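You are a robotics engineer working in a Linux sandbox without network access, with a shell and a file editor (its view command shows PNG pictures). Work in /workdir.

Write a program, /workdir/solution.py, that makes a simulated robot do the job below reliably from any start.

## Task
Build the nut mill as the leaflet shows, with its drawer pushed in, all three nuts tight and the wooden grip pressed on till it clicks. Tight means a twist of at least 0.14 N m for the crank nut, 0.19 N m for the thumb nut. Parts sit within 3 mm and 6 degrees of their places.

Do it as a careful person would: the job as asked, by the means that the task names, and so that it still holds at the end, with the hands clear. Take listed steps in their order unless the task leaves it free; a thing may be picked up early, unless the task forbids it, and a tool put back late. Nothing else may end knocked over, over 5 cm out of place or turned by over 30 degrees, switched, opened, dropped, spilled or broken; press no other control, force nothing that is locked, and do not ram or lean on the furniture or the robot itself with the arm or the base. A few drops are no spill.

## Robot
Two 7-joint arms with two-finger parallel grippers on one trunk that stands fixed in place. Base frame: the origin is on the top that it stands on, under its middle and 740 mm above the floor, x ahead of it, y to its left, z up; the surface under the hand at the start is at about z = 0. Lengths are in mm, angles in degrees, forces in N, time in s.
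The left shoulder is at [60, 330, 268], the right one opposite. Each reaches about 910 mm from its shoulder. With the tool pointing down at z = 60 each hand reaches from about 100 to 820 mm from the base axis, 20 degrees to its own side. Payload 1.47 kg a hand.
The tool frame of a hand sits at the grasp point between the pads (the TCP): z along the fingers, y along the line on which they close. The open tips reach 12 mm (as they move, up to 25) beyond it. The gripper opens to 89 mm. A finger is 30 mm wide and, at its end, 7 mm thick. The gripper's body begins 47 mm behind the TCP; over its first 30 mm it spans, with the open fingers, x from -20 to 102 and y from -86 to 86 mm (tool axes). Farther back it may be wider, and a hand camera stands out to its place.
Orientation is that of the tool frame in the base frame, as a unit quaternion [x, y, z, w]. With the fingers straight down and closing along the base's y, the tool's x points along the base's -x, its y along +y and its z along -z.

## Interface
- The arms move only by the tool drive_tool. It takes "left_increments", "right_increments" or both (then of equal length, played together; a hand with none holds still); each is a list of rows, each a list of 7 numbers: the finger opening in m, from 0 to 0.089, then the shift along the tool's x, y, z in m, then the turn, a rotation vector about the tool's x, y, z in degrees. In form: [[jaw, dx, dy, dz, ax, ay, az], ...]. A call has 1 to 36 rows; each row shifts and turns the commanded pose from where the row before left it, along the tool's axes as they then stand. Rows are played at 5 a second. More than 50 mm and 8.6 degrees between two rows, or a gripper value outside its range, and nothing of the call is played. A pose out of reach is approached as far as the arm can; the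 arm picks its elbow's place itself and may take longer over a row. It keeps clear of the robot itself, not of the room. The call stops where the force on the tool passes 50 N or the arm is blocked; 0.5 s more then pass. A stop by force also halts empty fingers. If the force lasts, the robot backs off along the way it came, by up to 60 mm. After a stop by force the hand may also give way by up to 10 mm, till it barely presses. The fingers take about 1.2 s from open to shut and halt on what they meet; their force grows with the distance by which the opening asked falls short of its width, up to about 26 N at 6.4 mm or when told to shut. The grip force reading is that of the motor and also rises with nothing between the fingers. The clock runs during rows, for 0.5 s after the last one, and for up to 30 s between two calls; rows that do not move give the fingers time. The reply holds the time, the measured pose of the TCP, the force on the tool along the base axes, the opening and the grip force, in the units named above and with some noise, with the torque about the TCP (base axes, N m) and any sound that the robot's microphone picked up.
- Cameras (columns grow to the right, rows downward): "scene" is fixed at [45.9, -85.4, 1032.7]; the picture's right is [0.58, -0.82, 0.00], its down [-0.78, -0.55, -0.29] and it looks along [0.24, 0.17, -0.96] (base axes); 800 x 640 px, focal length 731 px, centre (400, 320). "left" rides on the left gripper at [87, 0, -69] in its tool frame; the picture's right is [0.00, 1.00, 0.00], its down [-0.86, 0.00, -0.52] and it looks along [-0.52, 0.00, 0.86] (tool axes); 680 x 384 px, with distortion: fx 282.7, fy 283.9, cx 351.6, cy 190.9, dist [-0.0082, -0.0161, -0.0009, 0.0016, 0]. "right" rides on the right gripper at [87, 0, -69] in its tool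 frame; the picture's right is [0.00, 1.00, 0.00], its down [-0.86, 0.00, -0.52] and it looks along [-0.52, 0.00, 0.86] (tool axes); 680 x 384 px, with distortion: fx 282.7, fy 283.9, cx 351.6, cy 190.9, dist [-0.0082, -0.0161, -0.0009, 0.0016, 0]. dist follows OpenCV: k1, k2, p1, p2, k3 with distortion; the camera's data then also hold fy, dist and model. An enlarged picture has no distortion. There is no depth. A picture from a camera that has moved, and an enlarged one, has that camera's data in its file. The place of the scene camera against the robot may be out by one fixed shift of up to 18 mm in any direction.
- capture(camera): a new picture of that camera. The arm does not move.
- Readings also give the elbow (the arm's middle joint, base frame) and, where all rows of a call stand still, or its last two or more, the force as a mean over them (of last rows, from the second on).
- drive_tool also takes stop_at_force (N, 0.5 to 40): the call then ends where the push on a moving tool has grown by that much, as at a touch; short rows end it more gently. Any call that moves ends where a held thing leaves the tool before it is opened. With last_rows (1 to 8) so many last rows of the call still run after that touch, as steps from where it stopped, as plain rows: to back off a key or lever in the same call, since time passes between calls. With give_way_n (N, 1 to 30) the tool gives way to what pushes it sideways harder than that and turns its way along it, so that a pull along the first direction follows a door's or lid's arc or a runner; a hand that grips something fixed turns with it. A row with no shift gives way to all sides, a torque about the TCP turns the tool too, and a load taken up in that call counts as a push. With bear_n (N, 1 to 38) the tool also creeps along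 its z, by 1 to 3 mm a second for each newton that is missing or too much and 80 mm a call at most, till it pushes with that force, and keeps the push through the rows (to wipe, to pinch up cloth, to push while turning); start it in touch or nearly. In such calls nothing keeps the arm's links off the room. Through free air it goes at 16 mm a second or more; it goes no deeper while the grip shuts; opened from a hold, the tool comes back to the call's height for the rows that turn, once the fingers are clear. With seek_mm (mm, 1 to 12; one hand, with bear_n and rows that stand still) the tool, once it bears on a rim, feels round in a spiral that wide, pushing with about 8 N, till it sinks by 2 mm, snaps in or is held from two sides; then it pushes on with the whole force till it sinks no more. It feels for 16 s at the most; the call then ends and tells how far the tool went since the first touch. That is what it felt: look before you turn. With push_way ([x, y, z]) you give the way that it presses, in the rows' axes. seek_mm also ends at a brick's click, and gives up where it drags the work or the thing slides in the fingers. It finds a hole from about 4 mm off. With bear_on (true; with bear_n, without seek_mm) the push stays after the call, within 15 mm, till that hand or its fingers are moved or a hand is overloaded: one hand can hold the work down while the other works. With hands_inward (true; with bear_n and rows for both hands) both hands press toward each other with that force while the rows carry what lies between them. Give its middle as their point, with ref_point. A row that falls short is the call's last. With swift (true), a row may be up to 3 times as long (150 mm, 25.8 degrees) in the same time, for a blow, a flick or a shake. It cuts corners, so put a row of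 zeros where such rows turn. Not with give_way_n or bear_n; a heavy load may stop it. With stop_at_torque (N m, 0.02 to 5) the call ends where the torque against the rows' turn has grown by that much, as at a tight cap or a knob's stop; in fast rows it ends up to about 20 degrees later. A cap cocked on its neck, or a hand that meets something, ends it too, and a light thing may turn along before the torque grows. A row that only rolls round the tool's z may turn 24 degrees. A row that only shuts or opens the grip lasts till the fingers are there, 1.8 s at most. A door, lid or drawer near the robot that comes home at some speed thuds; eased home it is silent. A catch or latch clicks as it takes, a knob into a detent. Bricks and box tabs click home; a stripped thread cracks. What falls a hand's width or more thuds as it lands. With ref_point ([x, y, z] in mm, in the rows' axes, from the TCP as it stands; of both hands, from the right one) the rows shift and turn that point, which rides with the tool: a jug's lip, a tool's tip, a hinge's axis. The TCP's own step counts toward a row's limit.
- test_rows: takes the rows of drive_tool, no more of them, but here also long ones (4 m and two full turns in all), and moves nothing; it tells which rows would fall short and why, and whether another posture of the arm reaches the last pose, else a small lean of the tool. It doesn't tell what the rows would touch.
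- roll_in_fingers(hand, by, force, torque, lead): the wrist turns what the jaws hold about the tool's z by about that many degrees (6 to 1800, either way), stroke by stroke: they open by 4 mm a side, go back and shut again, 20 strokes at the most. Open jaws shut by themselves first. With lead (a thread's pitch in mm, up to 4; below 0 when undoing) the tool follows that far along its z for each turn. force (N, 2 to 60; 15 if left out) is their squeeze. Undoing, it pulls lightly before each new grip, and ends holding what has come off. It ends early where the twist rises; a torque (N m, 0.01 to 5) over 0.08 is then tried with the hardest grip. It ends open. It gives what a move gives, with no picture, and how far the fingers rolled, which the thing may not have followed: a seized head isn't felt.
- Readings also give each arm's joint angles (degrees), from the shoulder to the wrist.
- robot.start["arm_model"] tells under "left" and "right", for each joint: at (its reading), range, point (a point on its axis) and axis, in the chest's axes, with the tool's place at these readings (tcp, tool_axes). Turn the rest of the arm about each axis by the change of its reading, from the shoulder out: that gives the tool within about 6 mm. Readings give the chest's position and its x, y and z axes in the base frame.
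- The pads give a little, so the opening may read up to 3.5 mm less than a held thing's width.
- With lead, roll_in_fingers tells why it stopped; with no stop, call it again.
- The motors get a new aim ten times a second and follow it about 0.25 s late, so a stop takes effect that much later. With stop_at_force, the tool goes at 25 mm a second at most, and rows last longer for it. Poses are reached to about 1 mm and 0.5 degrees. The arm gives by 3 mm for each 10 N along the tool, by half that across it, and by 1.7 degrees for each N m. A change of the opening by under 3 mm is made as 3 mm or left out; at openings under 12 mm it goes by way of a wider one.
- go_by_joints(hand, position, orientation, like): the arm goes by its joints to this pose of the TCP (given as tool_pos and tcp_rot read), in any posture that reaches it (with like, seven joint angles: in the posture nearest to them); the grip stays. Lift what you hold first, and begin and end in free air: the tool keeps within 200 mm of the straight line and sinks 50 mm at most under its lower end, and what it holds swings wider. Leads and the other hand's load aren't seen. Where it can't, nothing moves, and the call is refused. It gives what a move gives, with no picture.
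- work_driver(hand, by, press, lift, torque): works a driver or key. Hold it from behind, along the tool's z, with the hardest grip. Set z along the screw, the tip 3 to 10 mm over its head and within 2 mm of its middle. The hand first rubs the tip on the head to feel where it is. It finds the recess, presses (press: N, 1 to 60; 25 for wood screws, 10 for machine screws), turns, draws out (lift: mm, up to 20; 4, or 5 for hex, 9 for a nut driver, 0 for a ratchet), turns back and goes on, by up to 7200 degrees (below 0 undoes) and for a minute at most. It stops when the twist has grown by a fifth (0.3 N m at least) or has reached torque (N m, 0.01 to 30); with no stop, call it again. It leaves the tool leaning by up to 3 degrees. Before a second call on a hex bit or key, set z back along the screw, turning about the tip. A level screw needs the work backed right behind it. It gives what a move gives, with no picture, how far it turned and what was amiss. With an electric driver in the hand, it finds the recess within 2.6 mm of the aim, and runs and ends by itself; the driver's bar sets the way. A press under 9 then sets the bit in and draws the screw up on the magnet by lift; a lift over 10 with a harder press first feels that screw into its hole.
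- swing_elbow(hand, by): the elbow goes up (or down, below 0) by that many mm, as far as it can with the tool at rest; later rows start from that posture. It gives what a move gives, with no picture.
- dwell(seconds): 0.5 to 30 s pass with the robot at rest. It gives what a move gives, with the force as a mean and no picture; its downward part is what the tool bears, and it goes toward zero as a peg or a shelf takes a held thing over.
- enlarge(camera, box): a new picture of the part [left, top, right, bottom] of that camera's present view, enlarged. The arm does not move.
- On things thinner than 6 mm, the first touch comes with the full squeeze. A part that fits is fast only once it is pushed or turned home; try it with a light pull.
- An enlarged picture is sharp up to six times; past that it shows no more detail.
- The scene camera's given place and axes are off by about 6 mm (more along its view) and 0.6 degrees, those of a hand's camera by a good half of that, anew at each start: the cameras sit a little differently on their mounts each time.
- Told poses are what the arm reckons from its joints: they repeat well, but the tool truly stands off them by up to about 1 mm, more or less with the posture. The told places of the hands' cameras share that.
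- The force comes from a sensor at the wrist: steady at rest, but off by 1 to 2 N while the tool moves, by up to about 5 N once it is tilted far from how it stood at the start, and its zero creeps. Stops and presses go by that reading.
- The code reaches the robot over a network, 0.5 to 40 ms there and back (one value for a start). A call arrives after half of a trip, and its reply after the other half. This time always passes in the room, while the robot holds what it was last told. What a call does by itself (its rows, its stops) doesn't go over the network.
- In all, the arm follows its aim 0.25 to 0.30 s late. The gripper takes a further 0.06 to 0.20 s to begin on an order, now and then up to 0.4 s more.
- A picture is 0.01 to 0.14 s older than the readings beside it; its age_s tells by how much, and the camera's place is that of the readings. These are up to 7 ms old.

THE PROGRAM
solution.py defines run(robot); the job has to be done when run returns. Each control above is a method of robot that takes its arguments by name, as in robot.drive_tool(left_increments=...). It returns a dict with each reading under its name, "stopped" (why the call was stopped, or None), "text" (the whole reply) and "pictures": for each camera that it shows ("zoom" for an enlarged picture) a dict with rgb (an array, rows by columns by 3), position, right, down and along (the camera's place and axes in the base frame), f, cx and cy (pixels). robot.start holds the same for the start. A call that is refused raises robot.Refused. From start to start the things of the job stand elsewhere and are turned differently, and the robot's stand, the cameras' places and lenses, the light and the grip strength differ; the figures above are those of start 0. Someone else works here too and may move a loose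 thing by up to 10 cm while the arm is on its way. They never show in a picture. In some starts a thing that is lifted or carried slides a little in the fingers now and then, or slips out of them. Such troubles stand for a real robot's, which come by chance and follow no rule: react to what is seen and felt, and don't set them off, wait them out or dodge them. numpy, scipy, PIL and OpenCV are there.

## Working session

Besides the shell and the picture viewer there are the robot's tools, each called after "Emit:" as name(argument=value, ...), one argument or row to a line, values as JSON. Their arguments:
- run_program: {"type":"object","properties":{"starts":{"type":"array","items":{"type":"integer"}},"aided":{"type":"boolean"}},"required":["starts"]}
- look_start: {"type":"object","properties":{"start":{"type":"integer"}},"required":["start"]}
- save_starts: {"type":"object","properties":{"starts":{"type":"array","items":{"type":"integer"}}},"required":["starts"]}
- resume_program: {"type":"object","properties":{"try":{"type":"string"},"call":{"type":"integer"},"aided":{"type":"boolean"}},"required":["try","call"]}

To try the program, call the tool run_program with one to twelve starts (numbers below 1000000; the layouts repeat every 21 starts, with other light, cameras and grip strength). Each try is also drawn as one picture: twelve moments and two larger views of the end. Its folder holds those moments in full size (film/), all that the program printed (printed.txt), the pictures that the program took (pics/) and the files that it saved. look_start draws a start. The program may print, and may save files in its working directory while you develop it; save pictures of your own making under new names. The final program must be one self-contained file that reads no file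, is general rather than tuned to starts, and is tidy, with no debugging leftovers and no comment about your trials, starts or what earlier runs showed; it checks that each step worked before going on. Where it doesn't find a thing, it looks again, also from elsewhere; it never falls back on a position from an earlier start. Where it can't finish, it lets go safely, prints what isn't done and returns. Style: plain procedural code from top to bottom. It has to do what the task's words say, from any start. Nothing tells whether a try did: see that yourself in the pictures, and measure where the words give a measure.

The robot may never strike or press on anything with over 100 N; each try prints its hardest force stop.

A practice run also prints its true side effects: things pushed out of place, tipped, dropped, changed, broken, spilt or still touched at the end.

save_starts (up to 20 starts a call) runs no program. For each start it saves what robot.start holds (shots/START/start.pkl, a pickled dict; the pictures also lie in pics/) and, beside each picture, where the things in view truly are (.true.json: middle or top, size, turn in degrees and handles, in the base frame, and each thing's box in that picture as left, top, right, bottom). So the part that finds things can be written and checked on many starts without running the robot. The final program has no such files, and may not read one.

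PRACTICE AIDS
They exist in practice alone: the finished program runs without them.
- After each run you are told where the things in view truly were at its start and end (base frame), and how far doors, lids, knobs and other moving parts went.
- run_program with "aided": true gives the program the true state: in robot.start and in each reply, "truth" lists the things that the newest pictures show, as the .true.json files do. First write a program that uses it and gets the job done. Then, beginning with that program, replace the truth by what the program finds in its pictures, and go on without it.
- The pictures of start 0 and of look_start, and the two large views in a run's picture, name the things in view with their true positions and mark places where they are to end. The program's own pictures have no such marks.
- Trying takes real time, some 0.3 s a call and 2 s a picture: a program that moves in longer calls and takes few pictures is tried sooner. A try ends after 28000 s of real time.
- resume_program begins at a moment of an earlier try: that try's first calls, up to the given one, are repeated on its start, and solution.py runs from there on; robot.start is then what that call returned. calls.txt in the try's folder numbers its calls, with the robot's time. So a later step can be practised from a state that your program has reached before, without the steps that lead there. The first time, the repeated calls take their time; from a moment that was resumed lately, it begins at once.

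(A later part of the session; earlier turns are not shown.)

```bash
cd /workdir; cat src/00_head* src/10_geometry* src/20_shapes* src/25_parts*
```

```text
"""Builds the nut mill."""

import cv2
import numpy as np
from scipy.spatial.transform import Rotation


# ---------------------------------------------------------------------------------------------
# Poses (4 x 4 matrices; mm and degrees)
# ---------------------------------------------------------------------------------------------

def wrap(angle):
    return (angle + 180) % 360 - 180


def spin(vector):
    """Rotation matrix of a rotation vector."""
    return cv2.Rodrigues(np.radians(np.asarray(vector, float)))[0]


def spin_of(matrix):
    """Rotation vector of a rotation matrix."""
    return Rotation.from_matrix(matrix).as_rotvec(degrees=True)


def pose_at(place=(0, 0, 0), axes=np.eye(3)):
    pose = np.eye(4)
    pose[:3, :3], pose[:3, 3] = axes, place
    return pose


def flat_pose(x, y, z=0, yaw=0):
    return pose_at((x, y, z), spin((0, 0, yaw)))


def turned(vector):
    return pose_at(axes=spin(vector))


def inverse(pose):
    return pose_at(-pose[:3, :3].T @ pose[:3, 3], pose[:3, :3].T)


def shifted(pose, shift):
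    """The pose moved along the base's axes."""
    return pose_at(pose[:3, 3] + shift, pose[:3, :3])


def carry(pose, points):
    return np.asarray(points, float) @ pose[:3, :3].T + pose[:3, 3]


def bearing(vector):
    return np.degrees(np.arctan2(vector[1], vector[0]))


def angle_between(a, b):
    return np.degrees(np.arctan2(np.linalg.norm(np.cross(a, b)), np.dot(a, b)))


def shortest_turn(a, b):
    """Rotation vector that takes direction a to direction b."""
    axis = np.cross(a, b)
    return axis / max(np.linalg.norm(axis), 1e-9) * angle_between(a, b)


def gap_between(a, b):
    """Level distance between the origins of two poses."""
    return np.linalg.norm(a[:2, 3] - b[:2, 3])


# ---------------------------------------------------------------------------------------------
# Shapes: solids that hide things, and edges (point, tangent) that show in pictures
# ---------------------------------------------------------------------------------------------

def rim(radius, z, x=0, y=0):
    a = np.linspace(0, 2 * np.pi, int(np.clip(radius * 4, 24, 90)), endpoint=False)
    c, s, o = np.cos(a), np.sin(a), np.zeros_like(a)
    return np.c_[x + radius * c, y + radius * s, z + o, -s, c, o]


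def seam(a, b):
    a, b = np.array(a, float), np.array(b, float)
    length = np.linalg.norm(b - a)
    count = int(np.clip(length / 2, 5, 40))
    points = a + np.outer(np.linspace(0.08, 0.92, count), b - a)
    return np.c_[points, np.tile((b - a) / length, (count, 1))]


def frame(x0, x1, y0, y1, z):
    corners = [(x0, y0, z), (x1, y0, z), (x1, y1, z), (x0, y1, z)]
    return np.vstack([seam(corners[i - 1], corners[i]) for i in range(4)])


def block(x0, x1, y0, y1, z0, z1):
    return {'low': np.array([x0, y0, z0], float), 'high': np.array([x1, y1, z1], float)}


def lathe(outer, inner=None, x=0, y=0, outline=True):
    """A turned solid; its profiles are (radius, z) from the foot up."""
    outer = np.array(outer, float)
    radius = outer[:, 0].max()
    solid = block(x - radius, x + radius, y - radius, y + radius, outer[0, 1], outer[-1, 1])
    inner = np.array([(-1, 0)] if inner is None else inner, float)
    return dict(solid, outer=outer, inner=inner, axis=np.array([x, y]), outline=outline)


def shape(solids, edges=()):
    return {'solids': solids, 'edges': np.vstack([np.zeros((0, 6)), *edges]),
            'low': np.min([s['low'] for s in solids], 0),
            'high': np.max([s['high'] for s in solids], 0)}


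def buried(form, points, skin=0.2):
    """Which points lie deeper than skin inside the shape."""
    inside = np.zeros(len(points), bool)
    near = np.flatnonzero(((points > form['low'] + skin) & (points < form['high'] - skin)).all(1))
    for solid in form['solids']:
        p = points[near]
        hit = near[((p > solid['low'] + skin) & (p < solid['high'] - skin)).all(1)]
        if 'outer' in solid:
            p = points[hit]
            r = np.linalg.norm(p[:, :2] - solid['axis'], axis=1)
            outer, inner = (np.interp(p[:, 2], solid[k][:, 1], solid[k][:, 0]) for k in ('outer', 'inner'))
            hit = hit[(r < outer - skin) & (r > inner + skin)]
        inside[hit] = True
    return inside


def hidden(points, eye, things, skin=0.2):
    """Which points any of the (shape, pose) pairs hides from the eye."""
    covered = np.zeros(len(points), bool)
    for form, pose in things:
        back = inverse(pose)
        start = carry(back, points)
        way = carry(back, eye) - start
        way[np.abs(way) < 1e-9] = 1e-9
        a, b = (form['low'] + min(skin, 0) - start) / way, (form['high'] - min(skin, 0) - start) / way
        enter, leave = np.minimum(a, b).max(1).clip(0), np.maximum(a, b).min(1).clip(max=1)
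        rays = np.flatnonzero((leave > enter) & ~covered)
        steps = enter[rays, None] + (leave - enter)[rays, None] * np.linspace(0.08, 1, 28) ** 2
        probes = start[rays, None] + steps[..., None] * way[rays, None]
        covered[rays] = buried(form, probes.reshape(-1, 3), skin).reshape(steps.shape).any(1)
    return covered


def outlines(form, eye):
    """Edges along which the turned solids curve away from an eye (in the shape's axes)."""
    edges = []
    for solid in form['solids']:
        if solid.get('outline'):
            across = eye[:2] - solid['axis']
            for (r0, z0), (r1, z1) in zip(solid['outer'], solid['outer'][1:]):
                if z1 - z0 > 2:
                    lean = (r0 + (r1 - r0) / (z1 - z0) * (eye[2] - z0)) / np.linalg.norm(across)
                    for side in (-1, 1) if abs(lean) < 0.95 else ():
                        a = np.radians(bearing(across)) + side * np.arccos(lean)
                        way = np.array([np.cos(a), np.sin(a)])
                        edges.append(seam([*solid['axis'] + r0 * way, z0], [*solid['axis'] + r1 * way, z1]))
    return edges




def distance_to(form, points):
    """How far each point lies outside the shape (below zero: inside); hollows count as filled."""
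    nearest = np.full(len(points), np.inf)
    for solid in form['solids']:
        beyond = np.maximum(solid['low'] - points, points - solid['high'])
        if 'outer' in solid:
            radius = np.interp(points[:, 2], solid['outer'][:, 1], solid['outer'][:, 0])
            beyond = np.c_[np.linalg.norm(points[:, :2] - solid['axis'], axis=1) - radius, beyond[:, 2]]
        nearest = np.minimum(nearest, np.linalg.norm(beyond.clip(0), axis=1) + beyond.max(1).clip(max=0))
    return nearest


def spread(low, high, step):
    return np.linspace(low, high, int(np.ceil((high - low) / step)) + 1)


def surface(form):
    """Points all over the shape's surface."""
    if 'surface' not in form:
        points = []
        for solid in form['solids']:
            if 'outer' in solid:
                for z in spread(solid['low'][2], solid['high'][2], 4):
                    points.append(rim(np.interp(z, *solid['outer'].T[::-1]), z, *solid['axis'])[::2, :3])
            else:
                grid = np.stack(np.meshgrid(*map(spread, solid['low'], solid['high'], (6, 6, 6))), -1).reshape(-1, 3)
                points.append(grid[((grid == solid['low']) | (grid == solid['high'])).any(1)])
        form['surface'] = np.vstack(points)
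    return form['surface']
# ---------------------------------------------------------------------------------------------
# The mill's parts. Each has its origin under its middle, with z up as it is built in.
# ---------------------------------------------------------------------------------------------

POST_X = 58
CRANK_THROW = 76


def uprights(x0, x1, y0, y1, z0, z1):
    return np.vstack([seam((x, y, z0), (x, y, z1)) for x in (x0, x1) for y in (y0, y1)])


def box_edges(x0, x1, y0, y1, z0, z1):
    return np.vstack([frame(x0, x1, y0, y1, z0), frame(x0, x1, y0, y1, z1), uprights(x0, x1, y0, y1, z0, z1)])


def body_shape():
    """The posts stand along x; the drawer's slot opens toward -y."""
    solids = [block(-80, 80, -65, 65, 0, 6), block(-76, 76, -61, 61, 6, 9), block(-72, 72, -56, 56, 52, 62),
              block(-70, -29, -54, 54, 9, 52), block(29, 70, -54, 54, 9, 52), block(-30, 30, 34, 54, 9, 52),
              lathe([(30, 62), (30, 69.8)], [(25.7, 62), (25.7, 69.8)], outline=False)]
    edges = [frame(-80, 80, -65, 65, 6), frame(-72, 72, -56, 56, 62), rim(30, 69.8), rim(25.7, 69.8),
             rim(9, 63.9), rim(5.5, 63.9), rim(17, 63.9)]
    for x in (-POST_X, POST_X):
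        solids.append(lathe([(4, 62), (4, 144.8), (3, 146)], x=x))
        edges.append(rim(3, 146, x))
    return shape(solids, edges)


def drawer_shape():
    """The knob is at -y."""
    solids = [block(-27.3, 27.3, -33.7, 53.3, 0, 3), block(-27.3, 27.3, -33.7, -29, 0, 37),
              block(-27.3, 27.3, 49.4, 53.3, 0, 37), block(-27.3, -23.5, -33.7, 53.3, 0, 37),
              block(23.5, 27.3, -33.7, 53.3, 0, 37), block(-5.5, 5.5, -53.3, -41, 14.5, 25.5)]
    knob = [rim(7.8, y)[:, [0, 2, 1, 3, 5, 4]] + [0, 0, 20, 0, 0, 0] for y in (-52, -43.5)]
    knob += [seam((x, -52, 20), (x, -43.5, 20)) for x in (-7.8, 7.8)]
    return shape(solids, [box_edges(-27.3, 27.3, -33.7, 53.3, 0, 37), frame(-23.5, 23.5, -29, 49.4, 37), *knob])


def sleeve_shape(radius, height, bore, chamfer):
    body = lathe([(radius, 0), (radius, height)], [(bore, 0), (bore, height)])
    return shape([body], [rim(r, z) for r in (radius - chamfer, bore + 0.7) for z in (0, height)])


def nut_shape(radius):
    body = lathe([(radius - 0.25, 0), (radius - 0.25, 16), (radius - 2, 18)])
    return shape([body], [rim(radius - 2, 18), rim(radius - 0.25, 16), rim(radius - 0.25, 0), rim(4.5, 0)])


def ring_shape():
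    body = lathe([(24, 0), (24, 23), (22.9, 24)], [(15.5, 0), (20.4, 24)])
    return shape([body], [rim(22.9, 24), rim(20.4, 24), rim(24, 23), rim(15.5, 0), rim(24, 0)])


def hopper_shape():
    body = lathe([(26.3, 0), (26.3, 12), (42.3, 52)], [(24.3, 0), (24.3, 12), (40.7, 52)])
    return shape([body], [rim(42.3, 52), rim(40.7, 52), rim(24.3, 0), rim(26.3, 0)])


def shaft_shape():
    """The sides of its square face along x and y."""
    solids = [lathe([(4, 0), (4, 9)]), lathe([(14.5, 9), (6, 31.3)]), lathe([(5, 31.3), (5, 103.6)]),
              block(-3.3, 3.3, -3.3, 3.3, 103.6, 111), lathe([(3, 111), (3, 122.2), (2, 123.5)])]
    return shape(solids, [rim(14.5, 9), rim(6, 31.3), rim(5, 103.6), rim(2, 123.5),
                          frame(-3.3, 3.3, -3.3, 3.3, 111), uprights(-3.4, 3.4, -3.4, 3.4, 103.6, 111)])


def bar_shape():
    holes = [rim(r, z, x) for r, x in ((4.6, -POST_X), (5.6, 0), (4.6, POST_X)) for z in (0, 9.7)]
    return shape([block(-71, 71, -12, 12, 0, 9.7)], [box_edges(-71, 71, -12, 12, 0, 9.7), *holes])


def crank_shape():
    """The origin is under the square hole; the pin is at +x."""
    solids = [block(-11, 86, -10, 10, 0, 9.5), lathe([(4, 9.5), (4, 31), (3, 32)], x=CRANK_THROW)]
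    holes = [frame(-3.8, 3.8, -3.8, 3.8, z) for z in (0, 9.5)]
    return shape(solids, [box_edges(-10.8, 85.8, -9.85, 9.85, 0, 9.5), *holes, rim(3, 32, CRANK_THROW)])


def grip_shape():
    body = lathe([(8.4, 0), (8.2, 6), (11.8, 17), (13, 27), (12, 34), (8, 40)])
    return shape([body], [rim(8.4, 0), rim(8, 40), rim(4.5, 0)])


def board_shape():
    """The bar lies along x on the rails; the shaft stands at +y."""
    solids, edges = [block(-90, 90, -62, 62, 0, 7.5)], [box_edges(-90, 90, -62, 62, 0, 7.5)]
    for x in (-30, 30):
        solids.append(block(x - 5, x + 5, -59.5, 16, 7.5, 18))
        edges.append(frame(x - 4.8, x + 4.8, -59.5, 16, 18))
    return shape(solids, edges)


SHAPES = {
    'body': body_shape(), 'drawer': drawer_shape(), 'ring': ring_shape(), 'shaft': shaft_shape(),
    'hopper': hopper_shape(), 'spacer': sleeve_shape(10, 60, 4.5, 0), 'bar': bar_shape(),
    'thumb nut': nut_shape(13), 'bush': sleeve_shape(12, 10, 5.5, 0.5), 'collar': sleeve_shape(13.8, 15, 5.5, 0.3),
    'crank': crank_shape(), 'crank nut': nut_shape(11), 'grip': grip_shape(), 'board': board_shape(),
}
```

```bash
cd /workdir; cat src/30_fitting* src/40_hands*
```

```text
# ---------------------------------------------------------------------------------------------
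# Fitting shapes to pictures
# ---------------------------------------------------------------------------------------------

def project(view, points):
    """Pixels and depths of points."""
    q = (np.asarray(points, float) - view['pose'][:3, 3]) @ view['pose'][:3, :3]
    depth = np.maximum(q[..., 2], 1e-3)
    return view['centre'] + view['f'] * q[..., :2] / depth[..., None], depth


def onto_level(view, pixels, z=0):
    """Where the rays of pixels meet the level z."""
    flat = (np.asarray(pixels, float) - view['centre']) / view['f']
    rays = np.concatenate([flat, np.ones_like(flat[..., :1])], -1) @ view['pose'][:3, :3].T
    eye = view['pose'][:3, 3]
    return eye + rays * (z - eye[2]) / np.minimum(rays[..., 2:], -1e-3)


def in_picture(view, pixels, border=2):
    size = np.array(view['rgb'].shape[1::-1])
    return ((pixels >= border) & (pixels <= size - 1 - border)).all(-1)


def sample(image, pixels):
    """Image values at an array (rows by columns by 2) of pixels."""
    grid = np.ascontiguousarray(pixels, np.float32)
    return cv2.remap(image, grid, None, cv2.INTER_LINEAR, borderMode=cv2.BORDER_REPLICATE)


def slopes(view, blur):
    """The picture's colour gradient as a tensor (xx, xy, yy), in contrast per edge."""
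    blur = 2 ** (round(2 * np.log2(max(blur, 1))) / 2)
    if blur not in view['slopes']:
        tone = cv2.GaussianBlur(np.sqrt(view['rgb'] / view['light'] + 0.01).astype(np.float32), (0, 0), blur)
        tone = 2.5 * tone - 1.5 * tone.mean(2, keepdims=True)
        gx, gy = (cv2.Scharr(tone, -1, *d) * np.float32(2.5 * blur / 32) for d in ((1, 0), (0, 1)))
        view['slopes'][blur] = np.dstack([(gx * gx).mean(2), (gx * gy).mean(2), (gy * gy).mean(2)])
    return view['slopes'][blur]


def edge_strength(view, pixels, normals, blur):
    """Contrast across edges, from 0 to 1; pixels has a row for each normal."""
    xx, xy, yy = np.moveaxis(sample(slopes(view, blur), pixels), -1, 0)
    nx, ny = normals[:, :1], normals[:, 1:]
    across = (xx * nx * nx + 2 * xy * nx * ny + yy * ny * ny).clip(0)
    return (np.sqrt(across) - 1.5 * np.sqrt((xx + yy - across).clip(0))).clip(0)


def visible_edges(form, pose, view, others=()):
    """The shape's edge points that the view shows, with their pixels, normals and depths."""
    eye = view['pose'][:3, 3]
    edges = np.vstack([form['edges'], *outlines(form, carry(inverse(pose), eye))])
    points = carry(pose, edges[:, :3])
    pixels, depth = project(view, points)
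    along = (project(view, points + 0.1 * edges[:, 3:] @ pose[:3, :3].T)[0] - pixels) * depth[:, None] / view['f']
    length = np.linalg.norm(along, axis=1)
    keep = in_picture(view, pixels, 4) & (length > 0.02) & (depth > 20)
    keep[keep] = ~hidden(points[keep], eye, [(form, pose), *others])
    keep[keep] = ~hidden(points[keep], eye, view['screens'], -1.5)
    return points[keep], pixels[keep], along[keep, ::-1] * [1, -1] / length[keep, None], depth[keep]


def edge_misses(form, pose, view, span, others=()):
    """For each edge point: itself, the way in space across it, the picture's offset, and a weight."""
    points, pixels, normals, depth = visible_edges(form, pose, view, others)
    if len(points) < 3:
        return np.zeros((0, 3)), np.zeros((0, 3)), np.zeros(0), np.zeros(0)
    scale = view['f'] / depth
    span = max(span, 2 / np.median(scale))
    steps = np.linspace(-1.5 * span, 1.5 * span, 37)
    probes = pixels[:, None] + steps[:, None] * (normals * scale[:, None])[:, None]
    strength = edge_strength(view, probes, normals, span * np.median(scale) / 8)
    left, mid, right = strength[:, :-2], strength[:, 1:-1], strength[:, 2:]
    worth = ((mid > left) & (mid >= right)) * mid / (mid + 0.06) * np.exp(-(steps[1:-1] / span) ** 2)
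    pick = np.arange(len(points)), worth.argmax(1)
    bend = np.minimum(left[pick] - 2 * mid[pick] + right[pick], -1e-9)
    offset = steps[1:-1][pick[1]] + (steps[1] - steps[0]) * ((left[pick] - right[pick]) / (2 * bend)).clip(-1, 1)
    slant = (normals * (pixels - view['centre'])).sum(1) / view['f']
    weight = (worth[pick] > 0) * mid[pick] ** 2 / (mid[pick] ** 2 + 0.03 ** 2)
    return points, np.c_[normals, -slant] @ view['pose'][:3, :3].T, offset, weight


def fit(form, pose, views, play, spans=(2, 1, 0.6, 0.4, 0.3), others=()):
    """Draws the shape onto the pictures' edges.

    play tells how far it may shift along and turn about the base's axes (six standard deviations).
    Gives the pose and the share of its edges that the pictures bear out.
    """
    play, moved, match = np.maximum(play, 1e-4), np.zeros(6), 0.0
    for span in spans:
        points, ways, offset, weight = map(np.concatenate, zip(*(
            edge_misses(form, pose, view, span, others) for view in views)))
        if len(points) < 12:
            return pose, 0.0
        rates = np.c_[ways, np.radians(np.cross(points - pose[:3, 3], ways))]
        step, miss = robust_step(rates, offset, weight, span, play, moved)
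        moved += step
        pose = pose_at(pose[:3, 3] + step[:3], spin(step[3:]) @ pose[:3, :3])
        match = np.mean(weight * np.exp(-(miss / max(spans[-1], 0.3)) ** 2))
    return pose, match


def robust_step(rates, offset, weight, span, play, moved):
    """Least squares that discounts stray edges and leans on the play; gives the step and what is left."""
    step = np.zeros(len(play))
    for width in (span, span / 2, span / 3, span / 3):
        trust = weight / (1 + ((offset - rates @ step) / width) ** 2) ** 2 * 300 / len(offset)
        step = np.linalg.solve(rates.T @ (trust[:, None] * rates) + np.diag(play ** -2.0),
                               rates.T @ (trust * offset) - moved / play ** 2)
    return step, offset - rates @ step


def sweep(form, poses, views, shifts, grain, others=()):
    """The best of the poses, each tried at all the shifts (about grain apart), and its score."""
    best, found = -1.0, poses[0]
    for pose in poses:
        total, count = np.zeros(len(shifts)), 8
        for view in views:
            points, _, normals, depth = visible_edges(form, pose, view, others)
            if len(points) > 8:
                some = slice(None, None, len(points) // 200 + 1)
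                pixels = project(view, points[some, None] + shifts)[0]
                strength = edge_strength(view, pixels, normals[some], 0.6 * grain * view['f'] / np.median(depth))
                total += (strength / (strength + 0.06) * in_picture(view, pixels)).sum(0)
                count += len(pixels)
        if total.max() / count > best:
            best, found = total.max() / count, shifted(pose, shifts[total.argmax()])
    return found, best


def level_grid(reach, grain):
    steps = np.arange(-round(reach / grain), round(reach / grain) + 1) * grain
    return np.array([(x, y, 0) for x in steps for y in steps if np.hypot(x, y) <= reach + grain / 2], float)


# ---------------------------------------------------------------------------------------------
# The hands
# ---------------------------------------------------------------------------------------------

HANDS = ('left', 'right')
WIDEST = 89


def call(work, control, **arguments):
    reply = getattr(work['robot'], control)(**arguments)
    if 'left_tool_pos' in reply:
        work['readings'] = reply
    return reply


def tool_pose(work, hand):
    readings = work['readings']
    return pose_at(readings[hand + '_tool_pos'], Rotation.from_quat(readings[hand + '_tcp_rot']).as_matrix())


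def tool_axes(heading, pitch=0):
    """Fingers down, with the camera toward the heading; the pitch leans the wrist away from it."""
    return spin((0, 0, heading)) @ np.diag([1, -1, -1]) @ spin((0, pitch, 0))


def finger_reach(opening):
    """How far the finger tips stand beyond the grasp point."""
    return np.interp(opening, (0, 30, 45, 60, 76, 89), (25, 24.7, 23.6, 21.5, 17.5, 12))


def finger_blocks(opening):
    tip, pad, bulge = finger_reach(opening), opening / 2, 57 + opening / 3
    solids = []
    for half, thick, z0, z1 in ((15.5, 7.5, tip - 10, tip), (16, 12, tip - 41, tip - 10),
                                (14, 30, tip - 56, tip - 41), (14, bulge - pad, -90, tip - 56)):
        solids += [block(-half, half, pad, pad + thick, z0, z1), block(-half, half, -pad - thick, -pad, z0, z1)]
    return solids


def hand_shape(opening):
    body = [block(-25, 25, -52, 52, -80, -47), block(-38, 38, -52, 52, -150, -80), block(-57, -30, -16, 16, -122, -78)]
    camera = [block(70, 108, -16, 16, -102, -63), block(30, 95, -12, 12, -132, -90)]
    return shape(finger_blocks(opening) + body + camera + [lathe([(46, -295), (46, -150)])])


def between(start, end, step, turn=8):
    """Poses along the straight way to the end, at most step and turn apart."""
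    shift, twist = end[:3, 3] - start[:3, 3], spin_of(start[:3, :3].T @ end[:3, :3])
    count = int(max(np.linalg.norm(shift) / step, np.linalg.norm(twist) / turn)) + 1
    return [pose_at(start[:3, 3] + shift * t, start[:3, :3] @ spin(twist * t)) for t in np.arange(1, count + 1) / count]


def rows_through(work, hand, poses):
    rows, at = [], tool_pose(work, hand)
    for pose in poses:
        change, at = inverse(at) @ pose, pose
        rows.append([work['jaw'][hand] / 1000, *(change[:3, 3] / 1000).tolist(), *spin_of(change[:3, :3]).tolist()])
    return rows


def drive(work, hand, poses, **options):
    """Takes the tool through the poses; tells why it stopped early, if it did."""
    rows = rows_through(work, hand, poses)
    for first in range(0, len(rows), 36):
        reply = call(work, 'drive_tool', **{hand + '_increments': rows[first:first + 36]}, **options)
        if reply['stopped']:
            return reply['stopped']
    return None


def go_straight(work, hand, pose, step=20, **options):
    return drive(work, hand, between(tool_pose(work, hand), pose, step) + [pose], **options)


def settle(work, hand, pose, within=0.25):
    """Corrects what the arm has fallen short of the pose in free air."""
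    for _ in range(5):
        miss = inverse(tool_pose(work, hand)) @ pose
        if np.linalg.norm(miss[:3, 3]) < within and np.linalg.norm(spin_of(miss[:3, :3])) < 1.5 * within:
            break
        go_straight(work, hand, pose)


def set_jaw(work, hand, opening):
    """Opens or shuts the fingers; gives the opening that they reach."""
    work['jaw'][hand] = float(np.clip(opening, 0, WIDEST))
    drive(work, hand, [tool_pose(work, hand)] * 2)
    return work['readings'][hand + '_opening']


def force_on(work, hand):
    return np.array(work['readings'][hand + '_wrist_force'])
```

```bash
cd /workdir; cat src/45_routes* src/50_looking* src/60_handling*
```

```text
# ---------------------------------------------------------------------------------------------
# Room to move
# ---------------------------------------------------------------------------------------------

UPPER_ARM, FOREARM, WRIST_OFFSET, HAND_LENGTH = 297.7, 351.2, 76, 247
ROOMY = 25


def arm_terms(work, hand, pose):
    """A tool pose as bearing and distance from the shoulder, height, roll, and lean (two terms)."""
    out = pose[:2, 3] - work['shoulder'][hand][:2]
    axes = spin((0, 0, -bearing(out))) @ pose[:3, :3]
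    lean = shortest_turn((0, 0, -1), axes[:, 2])
    return np.array([bearing(out), np.linalg.norm(out), pose[2, 3], bearing(spin(-lean) @ axes[:, 0]), *lean[:2]])


def arm_pose(work, hand, terms):
    local = pose_at((terms[1], 0, terms[2]), spin((*terms[4:], 0)) @ tool_axes(terms[3]))
    return flat_pose(*work['shoulder'][hand][:2], 0, terms[0]) @ local


def arm_balls(work, hand, pose):
    """Balls (x, y, z, radius) round the arm with its elbow up, or None where it can't take the pose."""
    shoulder, along = work['shoulder'][hand], pose[:3, 2]
    out = np.append(pose[:2, 3] - shoulder[:2], 0)
    out = spin(shortest_turn((0, 0, -1), along)) @ out / np.linalg.norm(out)
    wrist = pose[:3, 3] - HAND_LENGTH * along - WRIST_OFFSET * out
    span = np.linalg.norm(wrist - shoulder)
    if not 142 < span < UPPER_ARM + FOREARM - 12 or np.linalg.norm((wrist - shoulder)[:2]) < 95:
        return None
    way = (wrist - shoulder) / span
    up = np.array([0, 0, 1]) - way[2] * way
    ahead = (span ** 2 + UPPER_ARM ** 2 - FOREARM ** 2) / (2 * span)
    elbow = shoulder + ahead * way + np.sqrt(UPPER_ARM ** 2 - ahead ** 2) * up / np.linalg.norm(up)
    return np.array([[*elbow + (wrist - elbow) * t, 75] for t in np.linspace(0, 1, 5)])


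def obstacles(work, leave_out=()):
    """Points (x, y, z, doubt) on everything that stands in the room."""
    points = [work['room']]
    for name, thing in work['things'].items():
        if name not in leave_out and not thing.get('hand'):
            skin = carry(thing['pose'], surface(SHAPES[thing['kind']]))
            points.append(np.c_[skin, np.full(len(skin), thing['doubt'])])
    return np.vstack(points)


def room_round(form, pose, cloud):
    """How far the shape is from the cloud, up to ROOMY."""
    points = carry(inverse(pose), cloud[:, :3])
    reach = ROOMY + cloud[:, 3:]
    near = ((points > form['low'] - reach) & (points < form['high'] + reach)).all(1)
    return np.min(distance_to(form, points[near]) - cloud[near, 3], initial=ROOMY)


def clearance(work, hand, pose, opening, cloud, load=None):
    """How far hand, arm and load (a shape and its pose in the tool) stay from the cloud and the table."""
    balls = arm_balls(work, hand, pose)
    if balls is None:
        return -np.inf
    form = hand_shape(opening)
    down = -pose[2, :3]
    lowest = max(np.maximum(solid['low'] * down, solid['high'] * down).sum() for solid in form['solids'])
    near = cloud[(np.abs(cloud[:, :3] - carry(pose, (0, 0, -60))) < 290).all(1)]
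    high = cloud[cloud[:, 2] > balls[:, 2].min() - 110]
    gaps = [room_round(form, pose, near), 6 * (pose[2, 3] - lowest)]
    gaps += [np.min(np.linalg.norm(high[:, :3] - ball[:3], axis=1) - ball[3] - high[:, 3], initial=ROOMY) for ball in balls]
    if load:
        gaps.append(room_round(load[0], pose @ load[1], near))
    return min(gaps)


def load_of(work, hand):
    for thing in work['things'].values():
        if thing.get('hand') == hand:
            return SHAPES[thing['kind']], thing['in hand']
    return None


def poses_via(work, hand, stops):
    """Tool poses, a row apart, on the way through a list of arm terms."""
    poses = []
    for a, b in zip(stops, stops[1:]):
        change = np.abs(b - a)
        length = np.linalg.norm([np.radians(change[0]) * max(a[1], b[1]), change[1], change[2]])
        turn = np.hypot(abs(b[0] + b[3] - a[0] - a[3]) + change[0] * np.radians(np.abs([a[4:], b[4:]]).max() * 1.5),
                        np.linalg.norm(change[4:]))
        count = int(np.ceil(max(length / 36, turn / 7.5) - 0.01))
        poses += [arm_pose(work, hand, a + (b - a) * (i + 1) / count) for i in range(count)]
    return poses


def detours(start, goal, side):
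    """Ever longer ways from one set of arm terms to another: up, across and down."""
    def raised(terms, height):
        return np.r_[terms[:2], max(terms[2], height), terms[3:]]

    yield [start, goal]
    for height in (max(start[2], goal[2]), max(start[2], goal[2]) + 40, 230, 280, 330):
        yield [start, raised(start, height), raised(goal, height), goal]
    dice = np.random.default_rng(0)
    for _ in range(150):
        middle = [side * dice.uniform(-45, 25), dice.uniform(270, 450), dice.uniform(170, 350)]
        first, last = (raised(terms, dice.uniform(terms[2], middle[2] + 1) if terms[2] < middle[2] else 0)
                       for terms in (start, goal))
        yield [start, first, np.r_[middle, start[3], 0, 0], np.r_[middle, goal[3], 0, 0], last, goal]


def in_reach(work, hand, poses):
    """Whether the robot can follow the poses without meeting itself or a joint's end."""
    stride = max(2, -(-len(poses) // 34))
    rows = rows_through(work, hand, poses[::-stride][::-1])
    try:
        return 'every row is in reach' in call(work, 'test_rows', **{hand + '_increments': rows})['text']
    except work['robot'].Refused:
        return False


def find_route(work, hand, goal, onward=()):
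    """Poses that lead to the goal through free air, or None; the arm must reach the onward poses too."""
    start, cloud, load = tool_pose(work, hand), obstacles(work), load_of(work, hand)
    opening = work['readings'][hand + '_opening']
    ends = [(pose[:3, 3], clearance(work, hand, pose, opening, cloud, load)) for pose in (start, goal)]

    def free(pose):
        need = min(12, *(max(gap, -3) - 1 + 0.1 * np.linalg.norm(pose[:3, 3] - place) for place, gap in ends))
        return clearance(work, hand, pose, opening, cloud, load) >= need

    refusals = 0
    for stops in detours(arm_terms(work, hand, start), arm_terms(work, hand, goal), np.sign(work['shoulder'][hand][1])):
        poses = poses_via(work, hand, stops) + [goal]
        checks = [pose for a, b in zip([start] + poses, poses) for pose in between(a, b, 18)]
        if all(map(free, checks[3::5])) and all(map(free, checks)):
            if in_reach(work, hand, poses + list(onward)):
                return poses
            refusals += 1
            if refusals == 5:
                break
    return None


def follow(work, hand, route):
    stopped = drive(work, hand, route + route[-1:])
    if stopped or np.linalg.norm(tool_pose(work, hand)[:3, 3] - route[-1][:3, 3]) > 5:
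        raise RuntimeError(f'the {hand} hand did not get through: {stopped}')


def travel(work, hand, goal):
    """Takes the hand to the goal if there is a way."""
    route = find_route(work, hand, goal)
    if route:
        follow(work, hand, route)
    return bool(route)
# ---------------------------------------------------------------------------------------------
# Looking with the hands' cameras
# ---------------------------------------------------------------------------------------------

LEVEL_PLAY = np.array([1, 1, 0, 0, 0, 1.0])


def camera_axes(picture):
    return Rotation.from_matrix(np.array([picture[key] for key in ('right', 'down', 'along')]).T).as_matrix()


def camera_of(work, hand, pose):
    """The hand's camera with the tool at that pose, as a view."""
    picture = work['robot'].start['pictures'][hand]
    return {'pose': pose @ work['mount'][hand] @ work['lens'][hand], 'f': picture['f'], 'rgb': picture['rgb'],
            'centre': np.array([picture['cx'], picture['cy']])}


def look(work, hand, points=None):
    """A picture from the hand's camera, enlarged to the points if there are any."""
    pose = tool_pose(work, hand)
    camera = camera_of(work, hand, pose)
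    size = np.array(camera['rgb'].shape[1::-1])
    middle, share = size / 2, 1
    if points is not None:
        pixels = project(camera, points)[0].clip(0, size)
        middle = (pixels.min(0) + pixels.max(0)) / 2
        share = np.clip(((np.ptp(pixels, axis=0) + 12) / size).max(), 1 / 6, 1)
    corner = np.clip(middle - share * size / 2, 0, size * (1 - share))
    box = [int(value) for value in (*corner, *corner + share * size)]
    picture = call(work, 'enlarge', camera=hand, box=box)['pictures']['zoom']
    stand = pose_at(pose[:3, 3], camera_axes(picture))
    fingers = shape(finger_blocks(work['readings'][hand + '_opening']))
    return {'rgb': picture['rgb'], 'f': picture['f'], 'centre': np.array([picture['cx'], picture['cy']]) - 0.5,
            'hand': hand, 'stand': stand, 'pose': stand @ work['lens'][hand], 'tool': pose, 'slopes': {},
            'light': work['light'][hand], 'screens': [(fingers, pose)]}


def corners(form, pose, margin=0):
    low, high = form['low'] - margin, form['high'] + margin
    return carry(pose, [(x, y, z) for x in (low[0], high[0]) for y in (low[1], high[1]) for z in (low[2], high[2])])


def pose_of(work, name):
    thing = work['things'][name]
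    return tool_pose(work, thing['hand']) @ thing['in hand'] if thing.get('hand') else thing['pose']


def neighbours(work, name):
    """The shapes and poses of the things that may hide some of this one."""
    return [(SHAPES[thing['kind']], pose_of(work, other)) for other, thing in work['things'].items()
            if other != name and gap_between(pose_of(work, other), pose_of(work, name)) < 170]


def find_near(form, pose, views, reach, swing=0, others=(), play=LEVEL_PLAY):
    """Fits a shape that is at most reach and swing (about the vertical) from the pose."""
    poses = [pose_at(pose[:3, 3], spin((0, 0, yaw)) @ pose[:3, :3]) for yaw in spread(-swing, swing, 2.5)]
    grain = max(0.5, reach / 10)
    pose = sweep(form, poses, views, level_grid(reach, grain), grain, others)[0]
    return fit(form, pose, views, play * 2, (2 * grain, 1, 0.6, 0.4, 0.3), others)


def calibrate(work, hand, name, views):
    """Finds how the camera sits on the hand, from views of one thing from several sides."""
    thing, marks, weights = work['things'][name], [], []
    form, others = SHAPES[thing['kind']], neighbours(work, name)
    for view in views:
        pose = find_near(form, thing['pose'], [view], 12, 2.5, others, np.array([2, 2, 2, 0.3, 0.3, 2]))[0]
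        points, ways, offset, weight = edge_misses(form, pose, view, 0.4, others)
        sights = points + ways * offset[:, None] - view['pose'][:3, 3]
        planes = ways - sights * ((ways * sights).sum(1) / (sights * sights).sum(1))[:, None]
        marks.append((view['stand'], carry(inverse(pose), points), planes @ view['pose'][:3, :3]))
        weights.append(weight)

    def guess(x):
        return (work['lens'][hand] @ pose_at(x[:3], spin(x[3:6])),
                pose_at(thing['pose'][:3, 3] + (x[6], x[7], 0), spin((0, 0, x[8])) @ thing['pose'][:3, :3]))

    def misses(x):
        lens, pose = guess(x)
        return np.concatenate([(carry(inverse(stand @ lens) @ pose, points) * planes).sum(1)
                               for stand, points, planes in marks])

    x, play = np.zeros(9), np.array([3, 3, 3, 0.15, 0.15, 0.15, 20, 20, 10])
    for span in (12, 4, 1.5, 0.8):
        rates = np.array([misses(x) - misses(x + 0.01 * way) for way in np.eye(9)]).T / 0.01
        x += robust_step(rates, misses(x), np.concatenate(weights), span, play, x)[0]
    work['lens'][hand], thing['pose'] = guess(x)
    for view in views:
        view['pose'] = view['stand'] @ work['lens'][hand]
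    return fit(form, thing['pose'], views, 0.2 * LEVEL_PLAY, (0.4,), others)[1]


def fly_round(work, hand, name):
    """Views of a thing from above, with the camera on different sides and at two heights."""
    thing, views = work['things'][name], []
    box = corners(SHAPES[thing['kind']], thing['pose'], 8)
    above = np.append(box[:, :2].mean(0), box[:, 2].max())
    out = bearing(above - work['shoulder'][hand])
    rolls = np.array([-140, -70, 0, 70, 140]) * (-1 if arm_terms(work, hand, tool_pose(work, hand))[3] > 0 else 1)
    for roll, place in zip(rolls, ((-40, 0, 50), (0, 40, 110), (-60, -30, 50), (0, -40, 110), (20, 0, 50))):
        for higher in (0, 60, 120):
            pose = pose_at(above + spin((0, 0, out + roll)) @ place + (0, 0, higher), tool_axes(out + roll))
            if clearance(work, hand, pose, work['jaw'][hand], obstacles(work)) > 10 and travel(work, hand, pose):
                views.append(look(work, hand, box))
                break
    return views


def begin(robot):
    """All that the program knows, as it stands at the start."""
    start = robot.start
    work = {'robot': robot, 'readings': start, 'things': {}, 'room': np.zeros((0, 4)),
            'jaw': {}, 'shoulder': {}, 'mount': {}, 'lens': {}, 'light': {}}
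    for hand in HANDS:
        tool, picture = tool_pose(work, hand), start['pictures'][hand]
        axes = camera_axes(picture)
        work['jaw'][hand] = min(WIDEST, start[hand + '_opening'])
        work['shoulder'][hand] = np.add(start['chest position'], start['arm_model'][hand]['point'][0])
        work['mount'][hand] = pose_at(axes=tool[:3, :3].T @ axes)
        work['lens'][hand] = pose_at(axes.T @ (picture['position'] - tool[:3, 3]))
        work['light'][hand] = np.float32(130)
    return work
# ---------------------------------------------------------------------------------------------
# Taking and setting down
# ---------------------------------------------------------------------------------------------

# Where a part is held: the spot, the height of the finger tips there, its width between the
# pads, and the headings of the tool in the part's axes.
ANY_WAY = tuple(range(0, 360, 15))
HOLDS = {
    'drawer': ((0, -17), 14, 54, (90, 270)),
    'ring': ((0, 0), 10.5, 48, ANY_WAY),
    'shaft': ((0, 0), 72, 10, ANY_WAY),
    'hopper': ((0, 0), 37, 84.5, ANY_WAY),
    'spacer': ((0, 0), 38, 20, ANY_WAY),
    'bar': ((0, 0), 1.5, 24, (0, 180)),
    'thumb nut': ((0, 0), 4, 26, ANY_WAY),
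    'bush': ((0, 0), 2, 24, ANY_WAY),
    'collar': ((0, 0), 3, 28, ANY_WAY),
    'crank': ((28, 0), 2, 20, (0, 180)),
    'crank nut': ((0, 0), 4, 22, ANY_WAY),
    'grip': ((0, 0), 17, 26, ANY_WAY),
}
GAPE = 10
UP = np.array([0, 0, 1.0])


def holding_pose(spot, width, heading, pitch):
    """The tool's pose with its lowest finger corner level with the spot and its pads above it."""
    axes, tip = tool_axes(heading, pitch), finger_reach(width)
    pad = axes @ (-8 * np.clip(pitch / 30, -1, 1), 0, tip - 6)
    corner = axes @ (-15.5 * np.sign(pitch), 0, tip)
    return pose_at(np.subtract(spot, (pad[0], pad[1], corner[2])), axes)


def hold_on(kind, heading, pitch):
    """The tool's pose in the axes of the part that it holds."""
    spot, tips, width, _ = HOLDS[kind]
    return holding_pose((*spot, tips), width, heading, pitch)


def awkwardness(work, hand, pose, opening, cloud, rise):
    """How ill a pose suits the hand, coming straight down to it; infinite if it won't do."""
    terms = arm_terms(work, hand, pose)
    if abs(terms[3]) > 158:
        return np.inf
    room = ROOMY
    for height in spread(0, rise, 15):
        room = min(room, clearance(work, hand, shifted(pose, height * UP), opening, cloud))
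        if room < 1:
            return np.inf
    return 12 / room + (terms[3] / 120) ** 4 + np.linalg.norm(terms[4:]) / 12


def ranked(options, cost):
    costs = [cost(option) for option in options]
    return [options[i] for i in np.argsort(costs, kind='stable') if np.isfinite(costs[i])]


def descend(work, hand, pose, force):
    """Goes straight to the pose, or till it feels that force; gives how far short it ends."""
    start = tool_pose(work, hand)
    way = pose[:3, 3] - start[:3, 3]
    go_straight(work, hand, pose, 4.5, stop_at_force=force)
    return (pose[:3, 3] - tool_pose(work, hand)[:3, 3]) @ way / np.linalg.norm(way)


def rise(work, hand, height):
    go_straight(work, hand, shifted(tool_pose(work, hand), height * UP), 12)


def measure(work, hand, name, reach=6, swing=0):
    """Looks at a standing thing from where the hand is and corrects its pose; gives the match."""
    thing = work['things'][name]
    form = SHAPES[thing['kind']]
    view = look(work, hand, corners(form, thing['pose'], reach))
    pose, match = find_near(form, thing['pose'], [view], reach, swing, neighbours(work, name))
    log('   measure', name, P(pose), 'moved', (pose - thing['pose'])[:3, 3], 'match %.2f' % match)
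    if match > 0.25:
        thing.update(pose=pose, doubt=0)
    return match


def measure_held(work, hand, name, play=(1, 1, 0, 0, 0, 1)):
    thing = work['things'][name]
    form, pose = SHAPES[thing['kind']], pose_of(work, name)
    view = look(work, hand, corners(form, pose, 4))
    found, match = fit(form, pose, [view], np.array(play, float))
    free, match2 = fit(form, found, [view], np.array([2, 2, 1, 1, 1, 2.]))
    tool = view['tool']
    log('   held', name, 'd', tool[:3, :3].T @ (found - pose)[:3, 3], '%.2f' % match, 'free', tool[:3, :3].T @ (free - pose)[:3, 3], tool[:3, :3].T @ spin_of(free[:3, :3] @ pose[:3, :3].T), '%.2f' % match2)
    thing['in hand'] = inverse(tool) @ free
    return match


def take(work, hand, name, pitches=(0,), suits=lambda hold: True):
    thing = work['things'][name]
    kind, form = thing['kind'], SHAPES[thing['kind']]
    _, tips, width, headings = HOLDS[kind]
    opening, above = min(width + GAPE, WIDEST), form['high'][2] - tips + 30
    cloud = obstacles(work, [name])
    holds = [hold_on(kind, heading, pitch) for pitch in pitches for heading in headings]
    for hold in ranked(holds, lambda hold: awkwardness(work, hand, thing['pose'] @ hold, opening, cloud, above)):
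        route = suits(hold) and find_route(work, hand, shifted(thing['pose'] @ hold, above * UP), [thing['pose'] @ hold])
        if route:
            break
    else:
        return False
    work['jaw'][hand] = opening
    follow(work, hand, route)
    standing = thing['pose']
    measure(work, hand, name, 6, 0 if headings is ANY_WAY else 5)
    if headings is ANY_WAY:
        thing['pose'][:3, :3] = standing[:3, :3]
    goal = thing['pose'] @ hold
    settle(work, hand, shifted(goal, (above - 22) * UP), 0.5)
    log('   short', descend(work, hand, goal, 3))
    settle(work, hand, goal, 0.4)
    set_jaw(work, hand, 0); show(work, hand, 'gripped ' + name)
    thing.update({'hand': hand, 'in hand': inverse(hold)})
    measure_held(work, hand, name)
    rise(work, hand, 35); show(work, hand, 'lifted')
    measure_held(work, hand, name)
    return True


def let_go(work, hand, name):
    thing = work['things'][name]
    thing.update(pose=pose_of(work, name), hand=None)
    set_jaw(work, hand, HOLDS[thing['kind']][2] + 8)


def hover_over(work, hand, name, seats, above):
    """Carries the held part to above the best of the seats; gives that seat."""
    thing = work['things'][name]
    hold, cloud, opening = inverse(thing['in hand']), obstacles(work), min(HOLDS[thing['kind']][2] + 8, WIDEST)
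    for seat in ranked(seats, lambda seat: awkwardness(work, hand, seat @ hold, opening, cloud, above))[:8]:
        route = find_route(work, hand, shifted(seat @ hold, above * UP), [seat @ hold])
        if route:
            follow(work, hand, route)
            return seat
    raise RuntimeError(f'no way to carry the {name}')


def all_round(pose):
    return [pose @ turned((0, 0, yaw)) for yaw in ANY_WAY]
```

```bash
cd /workdir; cat dev/rig.py dev/aid10.py dev/exp.py solution.py dev/lg.sh dev/vw.py
```

```text
"""Dev rig: loads src/*.py into one namespace, logs calls, keeps views, checkpoints."""
import glob, os, pickle, time, sys, traceback
for _f in sorted(glob.glob('/workdir/src/[0-9]*.py')): exec(compile(open(_f).read(), _f, 'exec'))
np.set_printoptions(precision=2, suppress=True, linewidth=200)
LOG = None
def log(*a):
    global LOG
    if LOG is None: LOG = open('log.txt', 'a', buffering=1)
    print(*a, file=LOG)
_call, _look = call, look
def call(work, control, **k):
    r = _call(work, control, **k); work['calls'] = work.get('calls', 0) + 1
    if control == 'test_rows' and 'every row' not in r['text']: log('   test_rows:', r['text'][:260].replace('\n', ' '))
    for l in r['text'].split('\n'):
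        if control not in ('test_rows', 'enlarge', 'capture') and not l.startswith(('left_', 'right_', 'chest', 'time', 'stops so far', 'left joints', 'right joints')) and l.strip() and 'changed by as much' not in l: log('   #%d %s:' % (work['calls'], control), l[:330])
    return r
def look(work, hand, points=None):
    v = _look(work, hand, points); v['id'] = work['calls']
    os.makedirs('views', exist_ok=True)
    pickle.dump(dict(view=v, things=work['things'], lens=work['lens']), open('views/%04d.pkl' % work['calls'], 'wb'))
    return v
def show(work, hand, tag=''):
    r = work['readings']; p = tool_pose(work, hand)
    log('#%d' % work.get('calls', 0), tag, 't%.0f' % r['time'], p[:3, 3], 'h%.1f' % bearing(p[:3, 0]), 'F', r[hand + '_wrist_force'], 'T', r[hand + '_wrist_torque'], 'op', r[hand + '_opening'], r[hand + '_grip_force'])
def P(p): return '%s y%.1f t%.1f' % (p[:3, 3], bearing(p[:3, 0]), angle_between(p[:3, 2], (0, 0, 1)))
def checkpoint(work, tag):
    os.makedirs('state', exist_ok=True)
    pickle.dump(({k: v for k, v in work.items() if k not in ('robot', 'readings')}, work.get('pictures0') or work['robot'].start['pictures']), open('state/%s.pkl' % tag, 'wb'))
    log('CHECKPOINT', tag, 'call', work.get('calls', 0))
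def restore(robot, run, tag):
    work, pics = pickle.load(open('/workdir/runs/%s/state/%s.pkl' % (run, tag), 'rb'))
    robot.start['pictures'] = pics
    return dict(work, robot=robot, readings=robot.start)
def draw(v, items, s=1.5, gain=1.5, others=()):
    im = cv2.resize(np.clip(v['rgb'][:, :, ::-1] * float(gain), 0, 255).astype('u1'), None, fx=s, fy=s, interpolation=cv2.INTER_CUBIC)
    for i, (form, pose) in enumerate(items):
        for p in visible_edges(form, pose, v, [*others, *items[:i], *items[i + 1:]])[1]:
            cv2.circle(im, tuple(np.round(((p + .5) * s - .5) * 16).astype(int)), 16, [(0, 0, 255), (0, 255, 0), (255, 0, 255)][i % 3], -1, cv2.LINE_AA, 4)
    return im
KINDS = {'mill body': 'body', 'meal drawer': 'drawer', 'burr ring': 'ring', 'cone shaft': 'shaft', 'brass hopper': 'hopper', 'bridge bar': 'bar', 'nylon bush': 'bush', 'knurled collar': 'collar', 'crank arm': 'crank', 'long spacer': 'spacer', 'wooden grip': 'grip', 'crank nut': 'crank nut', 'thumb nut': 'thumb nut', 'parts board': 'board'}
def guarded(work, fn):
    try: fn()
    except BaseException:
        checkpoint(work, 'crash'); pickle.dump({k: v for k, v in work['readings'].items() if k != 'pictures'}, open('state/readings.pkl', 'wb')); raise
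def aid10(work):
    n={}
    for o in work['robot'].start['truth']:
        k=KINDS.get(o['name'])
        if not k: continue
        n[k]=n.get(k,0)+1; name=k+(' %d'%n[k] if k in('spacer','thumb nut') else '')
        p=flat_pose(*o['centre'][:2],max(0,o['foot_top_z'][0]),o['yaw'])
        if k=='crank': p=p@flat_pose(-37.5,0)
        work['things'][name]=dict(kind=k,pose=p,doubt=1.5)
    Y,Z=np.meshgrid(np.arange(-600,700,12),np.arange(0,800,12)); X,Z2=np.meshgrid(np.arange(-300,740,12),np.arange(0,800,12))
    U,W=np.meshgrid(np.arange(-210,211,6),np.arange(0,271,6))
    work['room']=np.vstack([np.c_[735+0*Y.ravel(),Y.ravel(),Z.ravel(),5+0*Y.ravel()],np.c_[X.ravel(),695+0*X.ravel(),Z2.ravel(),5+0*X.ravel()],
       np.c_[645-91.5+W.ravel()*91.5/270,264+U.ravel(),W.ravel(),5+0*U.ravel()]]).astype(float)
def put(work,hand,name,base,local,free,sym=ANY_WAY,force=8,extra=2):
    T=work['things']; t0=time.time()
    seats=[T[base]['pose']@local@turned((0,0,a)) for a in sym]
    seat=hover_over(work,hand,name,seats,free+14); rel=inverse(T[base]['pose'])@seat
    measure_held(work,hand,name); measure(work,hand,base,3)
    goal=T[base]['pose']@rel@inverse(T[name]['in hand'])
    settle(work,hand,shifted(goal,(free+3)*UP)); show(work,hand,'over'); look(work,hand,corners(SHAPES[T[name]['kind']],pose_of(work,name),15))
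    short=descend(work,hand,shifted(goal,-extra*UP),force)-extra
    show(work,hand,'down short %.1f'%short); log('   lateral',(tool_pose(work,hand)-goal)[:2,3],'time',time.time()-t0)
    look(work,hand,corners(SHAPES[T[name]['kind']],pose_of(work,name),15))
    return short,T[base]['pose']@rel
def release(work,hand,name,seat,up):
    let_go(work,hand,name); work['things'][name]['pose']=seat; show(work,hand,'open'); rise(work,hand,up)
    v=look(work,hand,corners(SHAPES[work['things'][name]['kind']],seat,10))
    p,m=fit(SHAPES[work['things'][name]['kind']],seat,[v],np.array([1,1,1,0,0,1.]),others=neighbours(work,name)); log('   after',name,P(inverse(work['things']['body']['pose'])@p),'%.2f'%m)
def stage(work,hand,name,xy,pitches=(15,30,45)):
    T=work['things']; assert take(work,hand,name,pitches)
    seat=hover_over(work,hand,name,all_round(flat_pose(*xy)),30)
    descend(work,hand,shifted(seat@inverse(T[name]['in hand']),-2*UP),3)
    let_go(work,hand,name); T[name]['pose']=flat_pose(*T[name]['pose'][:2,3],0,bearing(T[name]['pose'][:3,0])); rise(work,hand,40)
exec(open('/workdir/dev/rig.py').read()); exec(open('/workdir/dev/exp.py').read())
def run(robot):
    work=restore(robot,'020_start10','nut tight'); L='left'; T=work['things']; work['jaw'][L]=39
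    T['body']['pose']=flat_pose(452.6,246.2,0,-82.4)
    def go():
        rise(work,L,60)
        for n,z in (('bush',77),('collar',87)):
            if not take(work,L,n): stage(work,L,n,(330,300)); assert take(work,L,n)
            short,seat=put(work,L,n,'shaft',flat_pose(0,0,z),124-z); assert short<3
            release(work,L,n,seat,70)
        checkpoint(work,'collar')
        assert take(work,L,'crank')
        checkpoint(work,'crank held')
        short,seat=put(work,L,'crank','shaft',flat_pose(0,0,103),21,sym=(0,90,180,270))
        checkpoint(work,'crank down'); assert short<3
        release(work,L,'crank',seat,70)
        assert take(work,L,'crank nut')
        short,seat=put(work,L,'crank nut','shaft',flat_pose(0,0,112),12,force=4)
        checkpoint(work,'crank nut on')
        r=call(work,'roll_in_fingers',hand=L,by=360,lead=1.0); show(work,L,'rolled'); look(work,L)
        checkpoint(work,'crank nut rolled')
    guarded(work,go)
#!/bin/bash
# compact log of newest (or given) run
d=${1:-$(ls -d /workdir/runs/* | tail -1)}
sed -e 's/ J \[[^]]*\]//' -e 's/None \[\]//' $d/log.txt | cut -c1-${2:-230}
"""vw.py run cols width id[:names]... : montage of saved views with overlays"""
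exec(open('/workdir/dev/rig.py').read())
sys.path.insert(0,'/workdir/dev'); from mont import mont
def load(run,i):
    fs=sorted(glob.glob(glob.glob('/workdir/runs/%03d_*'%int(run))[0]+'/views/*.pkl')); f=[f for f in fs if int(f[-8:-4])>=int(i)][0]
    return pickle.load(open(f,'rb'))
def tp(d,n):
    t=d['things'][n]; return SHAPES[t['kind']],(d['view']['tool']@t['in hand'] if t.get('hand')==d['view']['hand'] else t['pose'])
if __name__=='__main__':
    ims=[]
    for a in sys.argv[4:]:
        i,*names=a.split(':'); d=load(sys.argv[1],i)
        im=draw(d['view'],[tp(d,n.replace('_',' ')) for n in names]); cv2.putText(im,str(d['view']['id']),(5,25),0,.9,(0,255,255),2); ims.append(im)
    mont(ims,'/workdir/dev/m.png',int(sys.argv[2]),int(sys.argv[3]),1)
```

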